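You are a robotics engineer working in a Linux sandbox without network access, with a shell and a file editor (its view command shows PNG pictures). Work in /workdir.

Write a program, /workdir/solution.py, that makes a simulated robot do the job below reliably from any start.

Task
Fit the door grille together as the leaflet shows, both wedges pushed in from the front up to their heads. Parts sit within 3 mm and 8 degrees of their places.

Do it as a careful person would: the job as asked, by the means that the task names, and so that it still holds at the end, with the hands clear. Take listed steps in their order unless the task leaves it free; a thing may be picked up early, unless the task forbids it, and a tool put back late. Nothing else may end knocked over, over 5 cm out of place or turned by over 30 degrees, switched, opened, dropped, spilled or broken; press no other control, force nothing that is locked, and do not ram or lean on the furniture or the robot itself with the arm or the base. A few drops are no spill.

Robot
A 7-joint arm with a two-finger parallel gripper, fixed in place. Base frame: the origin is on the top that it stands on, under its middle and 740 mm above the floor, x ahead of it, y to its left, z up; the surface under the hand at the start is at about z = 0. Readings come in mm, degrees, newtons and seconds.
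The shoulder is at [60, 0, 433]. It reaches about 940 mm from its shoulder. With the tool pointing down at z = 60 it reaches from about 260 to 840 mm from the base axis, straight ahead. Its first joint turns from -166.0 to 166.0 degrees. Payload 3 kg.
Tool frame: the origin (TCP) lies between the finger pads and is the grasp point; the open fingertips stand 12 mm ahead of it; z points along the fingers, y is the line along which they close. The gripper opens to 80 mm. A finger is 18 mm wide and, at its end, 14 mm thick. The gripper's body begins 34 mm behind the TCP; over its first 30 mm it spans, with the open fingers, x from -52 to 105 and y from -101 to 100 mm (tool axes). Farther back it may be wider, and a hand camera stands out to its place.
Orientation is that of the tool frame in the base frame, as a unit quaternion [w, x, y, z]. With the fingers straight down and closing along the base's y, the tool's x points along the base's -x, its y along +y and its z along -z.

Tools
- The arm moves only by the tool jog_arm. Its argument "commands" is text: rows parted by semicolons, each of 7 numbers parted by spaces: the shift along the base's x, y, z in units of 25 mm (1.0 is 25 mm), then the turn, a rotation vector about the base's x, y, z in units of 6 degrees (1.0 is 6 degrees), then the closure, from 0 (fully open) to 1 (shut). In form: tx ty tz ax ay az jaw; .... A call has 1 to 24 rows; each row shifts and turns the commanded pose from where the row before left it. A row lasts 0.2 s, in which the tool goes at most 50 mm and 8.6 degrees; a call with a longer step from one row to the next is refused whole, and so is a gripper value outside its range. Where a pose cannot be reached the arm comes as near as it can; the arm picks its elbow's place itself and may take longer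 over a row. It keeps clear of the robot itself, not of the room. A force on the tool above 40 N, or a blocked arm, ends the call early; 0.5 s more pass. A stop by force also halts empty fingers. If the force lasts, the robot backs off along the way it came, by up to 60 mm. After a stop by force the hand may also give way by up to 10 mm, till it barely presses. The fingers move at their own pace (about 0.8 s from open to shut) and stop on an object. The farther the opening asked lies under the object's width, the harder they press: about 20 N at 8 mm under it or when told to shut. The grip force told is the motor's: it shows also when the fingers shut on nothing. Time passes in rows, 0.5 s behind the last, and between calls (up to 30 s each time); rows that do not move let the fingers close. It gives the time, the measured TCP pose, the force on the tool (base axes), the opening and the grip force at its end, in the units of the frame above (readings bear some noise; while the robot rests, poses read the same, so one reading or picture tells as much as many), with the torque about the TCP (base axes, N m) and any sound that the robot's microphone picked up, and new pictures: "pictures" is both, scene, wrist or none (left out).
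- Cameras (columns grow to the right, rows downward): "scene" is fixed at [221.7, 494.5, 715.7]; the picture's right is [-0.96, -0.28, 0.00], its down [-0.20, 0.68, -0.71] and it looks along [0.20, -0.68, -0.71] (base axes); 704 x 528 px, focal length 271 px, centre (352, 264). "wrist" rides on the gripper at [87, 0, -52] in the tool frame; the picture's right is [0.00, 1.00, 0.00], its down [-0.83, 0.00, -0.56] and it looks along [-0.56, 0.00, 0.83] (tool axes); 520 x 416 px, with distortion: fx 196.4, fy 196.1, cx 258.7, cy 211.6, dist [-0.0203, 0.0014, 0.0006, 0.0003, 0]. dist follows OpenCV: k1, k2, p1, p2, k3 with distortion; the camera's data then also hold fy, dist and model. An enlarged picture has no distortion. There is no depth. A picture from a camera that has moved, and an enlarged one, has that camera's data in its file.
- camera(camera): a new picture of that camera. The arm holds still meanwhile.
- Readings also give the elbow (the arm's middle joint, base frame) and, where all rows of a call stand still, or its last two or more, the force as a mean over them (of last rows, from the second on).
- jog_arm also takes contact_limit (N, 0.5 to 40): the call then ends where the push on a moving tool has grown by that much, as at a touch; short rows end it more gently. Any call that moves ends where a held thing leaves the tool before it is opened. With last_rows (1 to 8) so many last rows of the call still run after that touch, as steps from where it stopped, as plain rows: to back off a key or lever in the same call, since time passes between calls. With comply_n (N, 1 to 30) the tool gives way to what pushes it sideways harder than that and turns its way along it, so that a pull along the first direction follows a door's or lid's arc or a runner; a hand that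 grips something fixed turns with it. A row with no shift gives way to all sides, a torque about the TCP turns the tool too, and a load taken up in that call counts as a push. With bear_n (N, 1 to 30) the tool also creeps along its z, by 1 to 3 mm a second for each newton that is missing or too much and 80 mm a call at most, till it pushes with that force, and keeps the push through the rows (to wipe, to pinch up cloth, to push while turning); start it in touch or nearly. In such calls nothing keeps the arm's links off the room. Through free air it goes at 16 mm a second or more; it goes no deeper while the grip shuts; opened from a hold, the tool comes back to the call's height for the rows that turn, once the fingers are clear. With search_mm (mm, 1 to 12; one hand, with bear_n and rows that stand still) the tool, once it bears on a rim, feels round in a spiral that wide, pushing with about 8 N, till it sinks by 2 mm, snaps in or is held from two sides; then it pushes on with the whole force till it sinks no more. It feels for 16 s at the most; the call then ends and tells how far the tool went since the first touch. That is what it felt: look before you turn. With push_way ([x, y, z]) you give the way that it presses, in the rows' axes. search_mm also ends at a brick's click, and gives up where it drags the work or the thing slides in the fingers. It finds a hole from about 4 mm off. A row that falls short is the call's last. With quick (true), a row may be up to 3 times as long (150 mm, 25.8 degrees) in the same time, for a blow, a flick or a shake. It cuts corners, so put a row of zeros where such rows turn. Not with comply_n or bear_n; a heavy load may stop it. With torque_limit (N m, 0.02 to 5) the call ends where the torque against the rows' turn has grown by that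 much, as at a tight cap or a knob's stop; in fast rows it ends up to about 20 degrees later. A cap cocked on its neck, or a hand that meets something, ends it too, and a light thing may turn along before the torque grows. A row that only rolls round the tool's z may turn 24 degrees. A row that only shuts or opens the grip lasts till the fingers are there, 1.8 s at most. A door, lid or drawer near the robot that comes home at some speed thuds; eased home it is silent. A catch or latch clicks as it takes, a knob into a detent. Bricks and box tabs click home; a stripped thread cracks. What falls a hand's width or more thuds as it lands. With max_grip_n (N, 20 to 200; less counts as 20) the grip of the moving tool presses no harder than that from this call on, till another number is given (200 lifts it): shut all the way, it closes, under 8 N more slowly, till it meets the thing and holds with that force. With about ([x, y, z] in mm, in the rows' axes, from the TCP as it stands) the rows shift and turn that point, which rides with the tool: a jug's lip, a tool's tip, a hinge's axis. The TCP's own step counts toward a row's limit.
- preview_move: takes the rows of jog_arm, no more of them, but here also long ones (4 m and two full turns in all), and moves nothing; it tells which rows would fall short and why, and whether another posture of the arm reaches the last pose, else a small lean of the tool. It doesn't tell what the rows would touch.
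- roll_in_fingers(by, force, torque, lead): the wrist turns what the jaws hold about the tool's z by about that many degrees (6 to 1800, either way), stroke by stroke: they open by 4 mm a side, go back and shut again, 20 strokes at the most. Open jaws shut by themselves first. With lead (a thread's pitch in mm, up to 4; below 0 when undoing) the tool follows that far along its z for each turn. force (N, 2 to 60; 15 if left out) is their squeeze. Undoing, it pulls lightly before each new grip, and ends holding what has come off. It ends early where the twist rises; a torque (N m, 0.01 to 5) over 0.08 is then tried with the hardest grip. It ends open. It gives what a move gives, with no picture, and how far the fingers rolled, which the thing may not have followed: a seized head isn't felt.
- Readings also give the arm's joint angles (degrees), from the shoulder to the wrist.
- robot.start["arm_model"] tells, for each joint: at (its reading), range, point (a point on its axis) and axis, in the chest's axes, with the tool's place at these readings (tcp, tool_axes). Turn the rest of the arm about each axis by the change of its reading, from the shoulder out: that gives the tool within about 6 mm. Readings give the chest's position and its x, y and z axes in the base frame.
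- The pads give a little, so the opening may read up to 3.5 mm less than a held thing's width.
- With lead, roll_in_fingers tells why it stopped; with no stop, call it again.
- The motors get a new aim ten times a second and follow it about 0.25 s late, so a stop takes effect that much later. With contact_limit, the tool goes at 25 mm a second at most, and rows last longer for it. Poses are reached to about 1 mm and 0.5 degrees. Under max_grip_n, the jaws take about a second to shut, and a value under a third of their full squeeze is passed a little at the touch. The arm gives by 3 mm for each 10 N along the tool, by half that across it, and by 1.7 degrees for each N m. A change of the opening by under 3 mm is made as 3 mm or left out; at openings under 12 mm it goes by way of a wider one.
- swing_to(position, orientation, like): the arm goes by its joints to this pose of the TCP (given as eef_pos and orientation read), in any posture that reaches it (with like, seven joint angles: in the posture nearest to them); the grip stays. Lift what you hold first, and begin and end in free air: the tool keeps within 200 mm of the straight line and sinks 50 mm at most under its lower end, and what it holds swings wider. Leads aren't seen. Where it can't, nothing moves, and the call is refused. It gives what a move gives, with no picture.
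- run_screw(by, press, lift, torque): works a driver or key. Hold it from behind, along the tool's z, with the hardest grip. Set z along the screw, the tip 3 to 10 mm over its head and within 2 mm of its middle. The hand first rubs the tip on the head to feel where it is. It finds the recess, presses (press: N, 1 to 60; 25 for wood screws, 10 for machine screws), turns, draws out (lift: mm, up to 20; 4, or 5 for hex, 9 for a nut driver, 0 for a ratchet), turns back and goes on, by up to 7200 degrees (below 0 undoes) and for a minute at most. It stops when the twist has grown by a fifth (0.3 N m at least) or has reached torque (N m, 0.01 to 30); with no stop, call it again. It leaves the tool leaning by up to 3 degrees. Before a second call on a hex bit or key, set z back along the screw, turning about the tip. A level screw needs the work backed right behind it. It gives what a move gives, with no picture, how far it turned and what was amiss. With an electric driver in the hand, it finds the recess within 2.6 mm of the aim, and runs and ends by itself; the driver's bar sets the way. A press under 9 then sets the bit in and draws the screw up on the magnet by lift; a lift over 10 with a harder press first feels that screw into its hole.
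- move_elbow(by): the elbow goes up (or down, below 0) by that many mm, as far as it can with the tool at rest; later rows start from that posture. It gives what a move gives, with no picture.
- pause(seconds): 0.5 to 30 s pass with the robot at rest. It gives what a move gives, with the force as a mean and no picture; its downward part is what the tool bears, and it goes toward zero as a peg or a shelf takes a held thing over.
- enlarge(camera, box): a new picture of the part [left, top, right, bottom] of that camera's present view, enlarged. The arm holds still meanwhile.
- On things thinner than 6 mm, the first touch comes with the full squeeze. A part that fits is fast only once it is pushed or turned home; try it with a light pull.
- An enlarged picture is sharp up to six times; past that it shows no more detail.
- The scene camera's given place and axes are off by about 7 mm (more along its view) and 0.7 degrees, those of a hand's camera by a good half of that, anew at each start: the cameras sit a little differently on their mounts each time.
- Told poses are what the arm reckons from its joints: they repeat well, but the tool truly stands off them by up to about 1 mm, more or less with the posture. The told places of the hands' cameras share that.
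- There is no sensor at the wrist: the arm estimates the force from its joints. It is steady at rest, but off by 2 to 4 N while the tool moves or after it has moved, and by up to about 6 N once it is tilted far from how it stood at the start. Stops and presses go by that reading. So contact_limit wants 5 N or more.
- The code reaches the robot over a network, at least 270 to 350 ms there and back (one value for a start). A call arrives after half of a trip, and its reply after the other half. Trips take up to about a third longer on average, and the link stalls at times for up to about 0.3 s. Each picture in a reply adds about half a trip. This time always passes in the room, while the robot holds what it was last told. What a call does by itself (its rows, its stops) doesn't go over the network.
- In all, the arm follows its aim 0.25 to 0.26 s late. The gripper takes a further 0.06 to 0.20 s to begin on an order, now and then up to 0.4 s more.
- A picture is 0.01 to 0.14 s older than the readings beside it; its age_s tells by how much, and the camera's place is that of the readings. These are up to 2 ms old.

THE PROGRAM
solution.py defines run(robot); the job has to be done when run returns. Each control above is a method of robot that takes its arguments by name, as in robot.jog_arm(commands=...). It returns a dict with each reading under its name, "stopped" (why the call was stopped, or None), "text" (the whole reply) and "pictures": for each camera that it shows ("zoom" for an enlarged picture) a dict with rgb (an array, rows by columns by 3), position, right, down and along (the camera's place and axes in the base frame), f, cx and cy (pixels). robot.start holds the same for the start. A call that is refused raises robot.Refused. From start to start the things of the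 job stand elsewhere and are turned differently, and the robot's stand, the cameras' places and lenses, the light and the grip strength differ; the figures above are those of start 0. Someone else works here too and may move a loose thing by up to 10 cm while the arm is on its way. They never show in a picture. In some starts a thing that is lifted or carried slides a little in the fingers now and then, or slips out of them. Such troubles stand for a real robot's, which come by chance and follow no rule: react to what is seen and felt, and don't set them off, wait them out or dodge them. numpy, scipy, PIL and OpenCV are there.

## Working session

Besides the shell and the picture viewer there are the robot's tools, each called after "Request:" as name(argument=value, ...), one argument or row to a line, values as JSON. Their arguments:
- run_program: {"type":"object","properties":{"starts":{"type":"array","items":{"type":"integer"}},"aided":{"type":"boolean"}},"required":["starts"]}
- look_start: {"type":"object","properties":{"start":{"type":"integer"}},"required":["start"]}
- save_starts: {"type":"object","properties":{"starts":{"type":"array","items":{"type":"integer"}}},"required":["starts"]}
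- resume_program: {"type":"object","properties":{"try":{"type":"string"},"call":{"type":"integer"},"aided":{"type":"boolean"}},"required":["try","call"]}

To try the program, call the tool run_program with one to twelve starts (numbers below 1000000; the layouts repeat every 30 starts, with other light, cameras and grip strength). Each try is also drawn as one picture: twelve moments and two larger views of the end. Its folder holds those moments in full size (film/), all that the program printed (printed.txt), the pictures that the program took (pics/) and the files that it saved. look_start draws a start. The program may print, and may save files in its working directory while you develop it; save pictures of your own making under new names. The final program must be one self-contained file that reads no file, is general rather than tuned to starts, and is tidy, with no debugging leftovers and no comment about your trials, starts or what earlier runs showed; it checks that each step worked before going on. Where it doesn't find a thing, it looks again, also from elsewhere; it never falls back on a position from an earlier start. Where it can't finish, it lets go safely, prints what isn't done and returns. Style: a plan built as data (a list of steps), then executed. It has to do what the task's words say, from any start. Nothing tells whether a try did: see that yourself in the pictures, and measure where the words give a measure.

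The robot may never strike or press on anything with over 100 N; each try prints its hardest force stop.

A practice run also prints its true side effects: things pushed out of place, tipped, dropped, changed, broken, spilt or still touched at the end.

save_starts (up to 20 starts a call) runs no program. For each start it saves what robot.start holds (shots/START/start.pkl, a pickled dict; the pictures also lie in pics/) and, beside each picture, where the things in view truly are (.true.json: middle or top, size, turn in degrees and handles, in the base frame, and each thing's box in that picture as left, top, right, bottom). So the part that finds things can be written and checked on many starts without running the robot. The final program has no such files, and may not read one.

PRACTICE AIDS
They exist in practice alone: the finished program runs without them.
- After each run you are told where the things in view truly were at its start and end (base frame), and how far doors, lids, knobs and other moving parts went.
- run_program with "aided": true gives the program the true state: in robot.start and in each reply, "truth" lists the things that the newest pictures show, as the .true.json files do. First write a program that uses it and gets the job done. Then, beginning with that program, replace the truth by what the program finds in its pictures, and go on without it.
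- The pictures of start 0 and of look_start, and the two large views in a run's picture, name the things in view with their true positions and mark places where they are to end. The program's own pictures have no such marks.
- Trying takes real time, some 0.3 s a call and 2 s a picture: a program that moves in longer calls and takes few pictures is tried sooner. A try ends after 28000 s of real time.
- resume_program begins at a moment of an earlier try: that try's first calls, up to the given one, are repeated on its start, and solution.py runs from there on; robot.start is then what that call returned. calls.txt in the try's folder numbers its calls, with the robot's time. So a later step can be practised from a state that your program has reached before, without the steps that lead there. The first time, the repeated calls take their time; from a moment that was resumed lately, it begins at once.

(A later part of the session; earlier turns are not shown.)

```bash
cd /workdir && cat src/h_bench.py
```

```text
# ---------------------------------------------------------------------------
# The bench: what stands where, and how to get about between it all
# ---------------------------------------------------------------------------

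PLAIN, CLEAR, SURE, LIKELY = 0.5, 0.4, 0.28, 0.18   # verdicts on a find
REACH = 880
CLIMBS = 30                                 # how many steps the search for a way into free air may try


def details(thing):
    """Groups of points that are worth a picture each: the whole of a short part, the ends of a long one."""
    size = np.ptp(thing.shape.bounds, axis=0)
    cube = np.array(list(product((-1, 1), repeat=3)))
    if size.max() < 100:
        return [apply(thing.pose, thing.shape.middle + cube * (size / 2 + 14))]
    end = (size == size.max()) * (size / 2 - 12)
    return [apply(thing.pose, thing.shape.middle + sign * end + cube * 30) for sign in (1, -1)]


def awkwardness(places):
    """What it costs to work at places that lie close to the robot or far from it."""
    return ((np.linalg.norm(places, axis=-1) - 540) / 160) ** 4


class Bench:
    def __init__(self, arm):
        self.arm = arm
        self.things = [Thing("stand", STAND, np.eye(4))]
        self.loose = []                     # those of the things that are parts still to be fitted
        self.examined = Counter()           # how many closer looks in a row have found a loose part where it is
        self.verdicts = {}                  # and how well the last of them bore it out
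        self.bearings = cycle((90, 60, 120, 20, 160))   # from which those looks are taken
        self.phantoms = []                  # sightings that a closer look did not bear out
        self.unfound = 0                    # how many parts the last search has missed
        self.aside = 0                      # degrees by which the next one looks from other sides
        self.hunches = []                   # parts as they would stand after slipping back, or into their seats
        self.held = None                    # the part in the fingers, in the tool frame
        self.base = np.eye(4)               # the table under the frame, with -y to the front
        self.body = Thing("body", BODY, np.eye(4))
        self.planes = [(0, 0, 1, -280)]     # until the bench is known, the hand stays high
        self.cells = np.mgrid[-REACH:REACH + 1:10, -REACH:REACH + 1:10, 0:1].T[0].astype(float)
        self.votes = np.zeros(self.cells.shape[:2])     # pictures that show bare table in a cell, less those that don't
        self.bare = self.votes > 0

    def named(self, name):
        return [thing for thing in self.things if thing.name == name]

    def without(self, *left_out):
        return [thing for thing in self.things if thing not in left_out]

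    def add_loose(self, part):
        self.things.append(part)
        self.loose.append(part)

    def forget(self, thing):
        self.things, self.loose = self.without(thing), [part for part in self.loose if part is not thing]

    def room(self, things=None):
        clouds = [thing.cloud for thing in (self.things if things is None else things)]
        return Room(self.arm.chain, np.concatenate(clouds), self.planes)

    def wary_room(self):
        return self.room([*self.things, self.body])

    # -- getting about --

    def steps_from(self, pose):
        """Poses a short step away: first the usual ways up, then ways round an obstacle."""
        out = unit((pose[:3, 3] - self.arm.chain.points[0]) * (1, 1, 0))
        side, here = np.cross(Z, out), shift(*pose[:3, 3])
        yield from (shift(*45 * unit(way)) @ pose for way in (Z, -pose[:3, 2], Z + out, Z - out))
        yield from (shift(*30 * way) @ pose for way in both_ways(out, side))
        for axis in both_ways(out, side, Z):
            yield shift(z=25) @ here @ turn(axis, 10) @ inv(here) @ pose

    def climbs(self, room, wary, pose, joints=None):
        """Ways from a pose out into free air, each with the posture at its end."""
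        arm = self.arm
        least = np.minimum(Room.LEAST, room.gaps(pose, arm.span, self.held) - 0.5)
        most = 10 + room.toll([pose], arm.span, self.held, least, joints)
        ways, seen = [(0.0, [pose], arm.chain.solve(pose) if joints is None else joints)], set()
        for _ in range(CLIMBS):
            if not ways:
                return
            _, way, joints = ways.pop()
            if joints is not None and wary.swing_is_free(joints, joints, arm.span, self.held):
                yield way, joints
            for step in self.steps_from(way[-1]):
                key = tuple(np.round(twist(inv(pose) @ step) / (20, 20, 20, 8, 8, 8)))
                toll = math.inf if key in seen else room.toll([way[-1], step][joints is None:], arm.span, self.held,
                                                              least, joints)
                if toll < most and (after := arm.chain.solve(step, joints)) is not None:
                    seen.add(key)
                    tight = (30 - np.r_[wary.gaps(step, arm.span, self.held), wary.links_gap(after)]).clip(0).sum()
                    ways.append((toll / 4 + tight / 25 + abs(450 - step[2, 3]) / 40 + len(way) / 3
                                 + max(after[3] - 145, 0) / 15, [*way, step], after))
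            ways.sort(key=lambda entry: -entry[0])

    def detour(self, first, last):
        """A posture half way between two others, with the tool high over the front of the frame; None if none."""
        pose = self.arm.chain.forward((first + last) / 2)[0]
        pose[:3, 3] = apply(self.base, (0, -60, 450))
        return self.arm.chain.solve(pose, (first + last) / 2)

    def route(self, goal):
        """A way up, the postures to swing through and a way down to a goal; None if there is none."""
        arm, room = self.arm, self.room()
        if room.toll([goal], arm.span, self.held) == math.inf:
            return None
        if ((apart(arm.aim, goal) < (120, 20)).all()
                and room.toll([arm.aim, goal], arm.span, self.held, np.full(3, 8), arm.joints) < 3):
            return [goal], [], []
        wary, ups, downs = self.wary_room(), [], []
        for up, down in zip_longest(self.climbs(room, wary, arm.aim, arm.joints), self.climbs(room, wary, goal)):
            ups, downs = ups + [up] * bool(up), downs + [down] * bool(down)
            ends = [pair for pair in product(ups, downs) if pair[0] is up or pair[1] is down]
            routes = [(rise[1:], [first, last], sink[-2::-1]) for (rise, first), (sink, last) in ends]
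            routes.sort(key=lambda route: len(route[0]) + len(route[2]))
            routes += [(rise, [first, via, last], sink) for rise, (first, last), sink in routes[-1:]
                       if len(ups + downs) > 5 and (via := self.detour(first, last)) is not None]
            for route in routes:
                if all(wary.swing_is_free(*pair, arm.span, self.held) for pair in pairwise(route[1])):
                    return route
        return None

    def glide(self, poses):
        """Goes straight from pose to pose, feeling its way where room is scarce; tells whether it got there."""
        arm, room = self.arm, self.room()
        gaps = [room.gaps(pose, arm.span, self.held).min()
                for a, b in pairwise([arm.aim, *poses]) for pose in between(a, b, 12)]
        return arm.line(*poses, **({"pace": 5, "contact_limit": 12} if min(gaps, default=40) < 6 else {}))

    def way_out(self):
        """The poses that lead from where the hand is into free air; None if it is hemmed in."""
        ways = self.climbs(self.room(), self.wary_room(), self.arm.aim, self.arm.joints)
        return next((way[1:] for way, _ in ways), None)

    def back_out(self):
        """Feels a little way back along the fingers and upward."""
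        self.arm.line(shift(z=15) @ self.arm.aim @ shift(z=-20), pace=4, contact_limit=10)

    def travel(self, goal):
        """Goes to a pose; tells whether there was a way. The route is made anew if the arm's posture drifts off it."""
        arm = self.arm
        for _ in range(8):
            route = self.route(goal)
            if route is None:
                if self.way_out() is not None:
                    break
                self.back_out()
                continue
            up, postures, down = route
            went = self.glide(up)
            if went and postures:
                if not self.wary_room().swing_is_free(arm.joints, postures[1], arm.span, self.held, 4):
                    continue
                went = all(arm.swing(joints) for joints in postures[1:]) and self.glide(down)
            if not went:
                raise Blocked()
            return True
        return False

    def get_clear(self):
        for _ in range(4):
            if (way := self.way_out()) is not None:
                self.glide(way)
                return
            self.back_out()

    # -- looking --

    def look_at(self, points, bearing=90.0, slant=25.0, distance=420.0, screens=None):
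        """A picture of some points, as nearly as can be along a bearing (90: from the front) and a slant.

        It is taken past some things that may screen them, by default the tall ones."""
        screens = screens or self.named("stand") + self.named("leaflet")
        arm, middle = self.arm, (points.min(0) + points.max(0)) / 2
        sight = apply(turn(Z, yaw_of(self.base) + bearing) @ turn(Y, -slant), -Z)
        poses = [arm.facing(middle, distance + more, yaw_of(self.base) + yaw, tilt)
                 for yaw in range(0, 360, 45) for tilt in (-6, 9, 22, 34, 48, 62) for more in (0, 90)]
        room, costs = self.wary_room(), []
        for pose in poses:
            arm.lens.told = pose @ arm.camera
            blocked = arm.lens.hidden(points[::1 + len(points) // 40] + Z, screens)
            costs.append(angle(arm.lens.told[:3, 2], sight) + 0.3 * angle(pose[:3, 2], -Z) + 60 * blocked.mean()
                         + np.linalg.norm(arm.lens.told[:3, 3] - middle) / 12)
        for k in np.argsort(costs)[:60]:
            if room.toll([poses[k]], arm.span, self.held) < 1 and self.travel(poses[k]):
                break
        return arm.view(points)

    def close_up(self, part, bearing, slant):
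        view = self.look_at(part.corners, bearing, slant, 270, self.without(part))
        view.scenery = list(self.things)
        return view

    def pictures(self, thing):
        """Pictures of a thing from where the hand is."""
        views = [self.arm.view(points) for points in details(thing)]
        for view in views:
            view.scenery = [*self.things, thing]
        return views

    def note_bare_table(self, view):
        """Keeps track of where the table top is bare: all in one piece, round the frame and before the robot."""
        at = view.index(self.cells)
        self.votes += view.unexplained(self.things)[at] * np.sign(view.paints[TABLE][at] - 0.4)
        frame = self.base[:3, 3]
        off_frame = np.linalg.norm(self.cells - frame, axis=2)
        bare = ((self.votes > 0) & (np.linalg.norm(self.cells, axis=2) < REACH) & (self.cells @ unit(frame) > 60)
                & (off_frame < 560))
        for plane in self.planes[1:]:
            bare &= self.cells @ plane[:3] + plane[3] > 0
        pieces = ndimage.label(ndimage.binary_opening(bare, iterations=1))[0]
        near = pieces[off_frame < 250]
        self.bare = np.isin(pieces, near[near > 0])

    def on_table(self, points):
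        """Which points lie over the table top, as far as its extent is known."""
        sides = ConvexHull(self.cells[self.bare, :2]).equations if self.bare.any() else np.zeros((1, 3))
        return (points[..., :2] @ sides[:, :2].T + sides[:, 2]).max(-1) < 10

    def places(self, centre, radius, step):
        """Points of the table top around a centre."""
        places = grid(centre * (1, 1, 0), radius, step)
        return places[self.on_table(places)]

    def shelves(self, places):
        """The points above these places that lie on level tops of things."""
        for thing in self.things:
            for piece in thing.shape.pieces:
                corners = apply(thing.pose, piece.corners)
                top = corners[corners[:, 2] > corners[:, 2].max() - 0.8]
                if len(top) == 4 and np.ptp(top, axis=0).max() > 60:
                    sides = ConvexHull(top[:, :2]).equations
                    yield places[(places[:, :2] @ sides[:, :2].T + sides[:, 2]).max(1) < 0] + Z * top[0, 2]

    def spots(self, part, rest):
        """Places on free table for a resting part, well apart from each other and each with a cost, best first."""
        covered = cKDTree(np.r_[self.cells[~self.bare, :2], self.room(self.without(part)).cloud[:, :2]])
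        places = self.places(self.base[:3, 3], 500, 20)
        places = places[awkwardness(places) < 2.5]
        far = np.linalg.norm(places - part.middle, axis=1) / 400 + awkwardness(places)
        footprint, spots = apply(rest.pose, part.shape.cloud[::5]), []
        for yaw in range(0, 360, 15):
            turned = turn(Z, yaw_of(self.base) + yaw)
            clear = covered.query((places[:, None] + apply(turned, footprint))[..., :2])[0].min(1, initial=60)
            costs = np.where(clear > 10, (60 - clear) / 15 + far, np.inf)
            while costs.min() < np.inf:
                place = places[costs.argmin()]
                spots.append((costs.min(), shift(*place) @ turned))
                costs[np.linalg.norm(places - place, axis=1) < 65] = np.inf
        return sorted(spots, key=lambda spot: spot[0])

    def free_run(self, part, way, most):
        """How far a part can slide one way before it meets something."""
        skin = part.shape.skin[::1 + len(part.shape.skin) // 200]
        lengths = np.arange(6, most + 9, 6)
        points = apply(part.pose, skin[:, 0] - 2 * skin[:, 1]) + lengths[:, None, None] * way
        blocked = np.zeros(len(lengths), bool)
        for thing in self.without(part):
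            local = apply(inv(thing.pose), points)
            near = ((local > thing.shape.bounds[0]) & (local < thing.shape.bounds[1])).all(2)
            blocked[np.nonzero(near)[0][thing.shape.contains(local[near])]] = True
        return lengths[blocked].min(initial=most + 6) - 6

    def sightings(self, kind, views, centre, radius, count, fallen):
        """Things of a kind that these pictures may show, with their scores. Fallen ones may rest on other things."""
        rough = []

        def consider(thing, weight, reach):
            showing = [view for view in views if support(view, thing, self.things)[2] > 0.3]
            if showing and not any(overlaps(thing, other) for other in self.things + self.phantoms):
                weight *= exposure(thing, showing, self.things) if fallen else 1
                rough.append((weight * settle(thing, showing, self.things, reach), weight, thing, showing))

        for hunch in self.hunches:
            if hunch.name == kind.name and np.linalg.norm((hunch.middle - centre)[:2]) < radius:
                consider(replace(hunch), 1, 4)
        for rest in (*kind.rests, *((*kind.fallen, *kind.leaning) if fallen else ())):
            if fallen and sum(entry[0] > PLAIN for entry in rough) >= count and rest in kind.leaning:
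                break
            places = self.places(centre, radius, rest.step)
            if fallen and not rest.height and rest not in kind.leaning:
                places = np.concatenate([places, *self.shelves(places)])
            for k, (paint, place) in enumerate(proposals(views, self.things, rest, places, yaw_of(self.base))):
                if k >= (2 * count + 3 if sum(entry[0] > SURE for entry in rough) >= count else 16 if fallen else 24):
                    break
                consider(rest.thing(kind.name, place), min(paint, 1) ** 0.5, 1.6 * rest.step)
        rough.sort(key=lambda entry: -entry[0])
        for score, weight, thing, showing in rough[:count + 2]:
            if score > 0.05:
                score = settle(thing, showing, self.things, 1.5, hops_on_table(thing))
                if fallen and showing[1:]:
                    score = loosen(thing, showing, self.things, score)
                    score = tell_apart(thing, showing, self.things, score, kind.lookalikes)
                if thing.corners[:, 2].min() > -5:
                    yield weight * score, thing

    def find(self, wanted, views, centre, radius, least, fallen=False):
        """Adds to the things the best sightings of the kinds listed, one for each entry; returns them."""
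        sightings = [(score, kind, thing) for kind in dict.fromkeys(wanted)
                     for score, thing in self.sightings(kind, views, centre, radius, wanted.count(kind), fallen)]
        wanted, found = list(wanted), []
        for score, kind, thing in sorted(sightings, key=lambda sighting: -sighting[0]):
            share = 0.2 if thing.pose[2, 2] > 0.95 else 0.07        # upright parts reach into their holders
            if score > least and kind in wanted and not any(
                    overlaps(thing, other, share) or overlaps(other, thing) for other in self.things):
                wanted.remove(kind)
                self.things.append(thing)
                found.append(thing)
                self.loose += [thing] * (kind.name in KINDS)
        return found

    def missing(self, wanted):
        """Those of the kinds listed for which no loose part is known."""
        return list((Counter(wanted) - Counter(KINDS[part.name] for part in self.loose)).elements())

    def find_parts(self, wanted, views, centre, radius, fallen):
        """Finds missing parts, the long ones before those that could be taken for a piece of them.

        Returns those that need a closer look."""
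        doubtful = []
        for long, least in product((True, False), (SURE, (SURE + LIKELY) / 2, LIKELY)[::1 + fallen]):
            kinds = [kind for kind in self.missing(wanted) if kind.long == long]
            found = self.find(kinds, views, centre, radius, least, fallen)
            doubtful += found if fallen or least < SURE else []
        return doubtful

    def confirm(self, part):
        """Fits a loose part to new pictures; tells whether it is there. If in doubt, it is examined.

        Closer looks are trusted where these pictures don't show the part, or where two of them agree."""
        trial, looks = replace(part), self.examined[part]
        score = settle(trial, self.pictures(part), self.without(part), 4, hops_on_table(part))
        if score > (LIKELY if looks else CLEAR):
            part.pose = trial.pose
        elif looks < (2 if score else 1):
            self.examine(part)
            return False
        return True

    def examine(self, part):
        """Measures a loose part anew from two sides, however it lies, or forgets it if it isn't there."""
        bearing = next(self.bearings)
        views = [self.close_up(part, bearing + aside, 35) for aside in (-45, 45)]
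        self.forget(part)
        self.hunches.append(part)
        finds = self.find([KINDS[part.name]], views, part.middle, 35, LIKELY, True)
        self.hunches.pop()
        for found in finds:
            self.examined[found] = 1 + self.examined[part] * (np.linalg.norm(found.middle - part.middle) < 3)
            others = self.without(found)
            self.verdicts[found] = (verdict(found, views, others) or 0.0) * exposure(found, views, others)
        if not finds:
            self.phantoms.append(part)

    def search(self, wanted, patches, bearings, views, fallen):
        """Adds pictures of some patches of the table to the views, and finds missing parts on those patches."""
        for bearing, patch in product(bearings, patches):
            views.append(self.look_at(patch, bearing, 28))
            self.note_bare_table(copy(views[-1]))
            views[-1].scenery = list(self.things) if fallen else None
        corners = np.concatenate(patches)
        centre, radius = corners.mean(0), np.linalg.norm(corners - corners.mean(0), axis=1).max()
        doubtful = self.find_parts(wanted, views, centre, radius, fallen)
        if not fallen:
            self.find(HOLDERS, views, centre, radius, 0.08)
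        for part in doubtful:
            self.examine(part)

    def restock(self, wanted, near):
        """Looks from ever new sides for missing parts: around a point first, then all over the table.

        A find that is not plain is kept in mind, and counts only when more looks have shown nothing better.
        Parts that were looked for in vain are looked for again when they are the first of those wanted."""
        self.unfound = min(self.unfound, len(self.missing(wanted)))
        if len(self.missing(wanted)) == self.unfound and not self.missing(wanted[:1]):
            return
        around = [apply(shift(*near[:2]) @ turn(Z, yaw_of(self.base)), rect(330, 330, 0))]
        views, known, maybes, self.phantoms = [], list(self.loose), [], []
        for patches, bearings, least in ((around, (50, 130), 0.45), (around, (230, 310), 0.45),
                                         (self.patches(), (45,), CLEAR), (self.patches(), (135,), SURE),
                                         (around, (0, 180), SURE), (self.patches(), (270,), 0)):
            if not self.missing(wanted):
                break
            self.search(wanted, patches, np.add(bearings, self.aside), views, True)
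            for part in [part for part in self.loose if part not in known]:
                self.forget(part)
                self.phantoms.append(part)
                maybes.append(part)
            for part in sorted(maybes, key=self.verdicts.get, reverse=True):
                if self.verdicts[part] > least and KINDS[part.name] in self.missing(wanted):
                    maybes.remove(part)
                    known.append(part)
                    self.add_loose(part)
        self.phantoms, self.unfound = [], len(self.missing(wanted))
        self.aside += 25 * bool(self.unfound)

    # -- getting to know the bench --

    def find_frame(self, aside):
        arm = self.arm
        shoulder = arm.chain.points[0] * (1, 1, 0)
        above = shift(*shoulder) @ turn(Z, yaw_of(np.c_[arm.pose[:3, 3] - shoulder])) @ shift(380, 0, 520)
        for yaw, tilt in ((0, 15), (50, 5), (-50, 5), (0, -15)):
            self.travel(above @ turn(Z, yaw + aside) @ turn(Y, tilt) @ DOWN)
            picture = arm.view()
            for colour in commonest_colours(picture, grid(arm.pose[:3, 3] * (0.7, 0.7, 0), 350, 12)):
                arm.mount.table_colour = colour
                for frame in self.find([GRILLE_FRAME], [copy(picture)], np.zeros(3), REACH - 150, 0.22):
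                    beside = [np.linspace((-170, y, 0), (170, y, 0), 40) for y in both_ways(46, 56)]
                    arm.mount.table_colour = commonest_colours(picture, apply(frame.pose, np.concatenate(beside)))[0]
                    return frame, picture
        raise Setback("the frame of the grille is not to be seen")

    def calibrate(self, frame, views, pad_views):
        """Measures the frame and the wrist camera's mount together, from pictures of several sides.

        The finger tips then tell where the camera sits, and the frame how it is turned."""
        mount, rough, trials = self.arm.mount, frame.pose, []
        for x, y in product((0, 9, -9), repeat=2):
            frame.pose, mount.pose = shift(*rough[:2, 3]) @ turn(Z, yaw_of(rough)) @ shift(x, y), np.eye(4)
            frame.slack, mount.slack = (10, 10, 0, 0, 0, 3), (0.5, 0.5, 0.5, 0.05, 0.05, 0.05)
            fit([frame], views, mounts=[mount], reaches=np.repeat((14, 12, 10, 8, 6, 4), 2), spacing=8)
            frame.slack, mount.slack = (10, 10, 0, 0, 0, 3), (4, 4, 4, 0.5, 0.5, 0.5)
            fit([frame], views, mounts=[mount], reaches=(4, 3, 2, 2, 1.5, 1, 1, 0.7, 0.7))
            trials.append((min(support(view, frame, [])[0] for view in views), frame.pose, mount.pose))
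        score, frame.pose, mount.pose = max(trials, key=lambda trial: trial[0])
        if score < 0.3:
            raise Setback("the frame could not be measured")
        mount.pivot, mount.slack = inv(self.arm.camera @ mount.pose), (1, 1, 1, 0, 0, 0)
        fit([Thing("pads", PADS, np.eye(4))], pad_views, mounts=[mount], reaches=(2.5, 2, 1.5, 1, 0.7, 0.5, 0.5))
        mount.slack = (0, 0, 0, 0.3, 0.3, 0.3)
        fit([frame], views, mounts=[mount], reaches=(3, 2, 1.5, 1.5, 1, 1, 1))
        self.base = frame.pose

    def find_front(self, frame):
        """Finds the leaflet, which stands behind the grille, and turns the frame's axes to suit."""
        views = []
        for bearing in (0, 180, 90, 270):
            views.append(self.look_at(grid(self.base[:3, 3], 480, 60), bearing, 10, 520))
            for leaflet in self.find([LEAFLET_STAND], views, self.base[:3, 3], 450, 0.22):
                if (leaflet.middle - frame.middle) @ self.base[:3, 1] < 0:
                    frame.pose, self.base = frame.pose @ turn(Z, 180), self.base @ turn(Z, 180)
                views.append(self.look_at(grid(leaflet.middle, 380, 60), 90, 30, 480))
                self.forget(leaflet)
                if not self.find([LEAFLET_STAND], views, leaflet.middle, 250, 0.22):
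                    self.things.append(leaflet)
                back = self.base[:3, 1]
                self.planes = [(0, 0, 1, 0), np.r_[-back, (self.things[-1].corners @ back).max() + 20]]
                return views
        raise Setback("the leaflet is not to be seen")

    def patches(self):
        """Squares that cover the table within reach, in rows along the grille."""
        local = apply(inv(self.base), self.cells[self.bare])
        square = np.floor(local[:, :2] / 280 + (0.5, 0.9)).astype(int)
        keys, counts = np.unique(square, axis=0, return_counts=True)
        keys = sorted(keys[counts > 90], key=lambda key: (key[1], key[0] * (-1) ** abs(key[1])))
        return [apply(self.base @ shift(*(key - (0, 0.4)) * 280), rect(330, 330, 0)) for key in keys]

    def sort_out(self, wanted):
        """Finds the pickets anew in pictures from the side, for from above their kinds look alike."""
        pickets = [part for part in self.loose if KINDS[part.name] in PICKETS]
        if not pickets:
            return
        around = np.concatenate([part.corners + way for part in pickets for way in both_ways(70 * self.base[:3, 0])])
        views = [self.look_at(around, bearing, 55, 300) for bearing in (55, 90, 125)]
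        for part in pickets:
            self.forget(part)
            self.hunches += [replace(part, name=kind.name, shape=kind.shape) for kind in PICKETS]
        doubtful = self.find_parts(wanted, views, around.mean(0), np.ptp(around[:, :2], axis=0).max() / 2 + 40, False)
        self.hunches = []
        for part in doubtful:
            self.examine(part)

    def explore(self, wanted, aside):
        """Finds everything on the bench. All looks at the frame are taken some degrees aside."""
        frame, overview = self.find_frame(aside)
        self.base = frame.pose
        views, pad_views = [], []
        for bearing, slant in ((0, 30), (90, 20), (180, 25), (270, 25)):
            views.append(self.look_at(frame.corners, bearing + aside, slant, 340))
            pad_views += self.arm.pad_views()
        self.calibrate(frame, views, pad_views)
        for view in (overview, *self.find_front(frame)):
            self.note_bare_table(view)
        self.search(wanted, self.patches(), (90,), views, False)
        self.sort_out(wanted)
```

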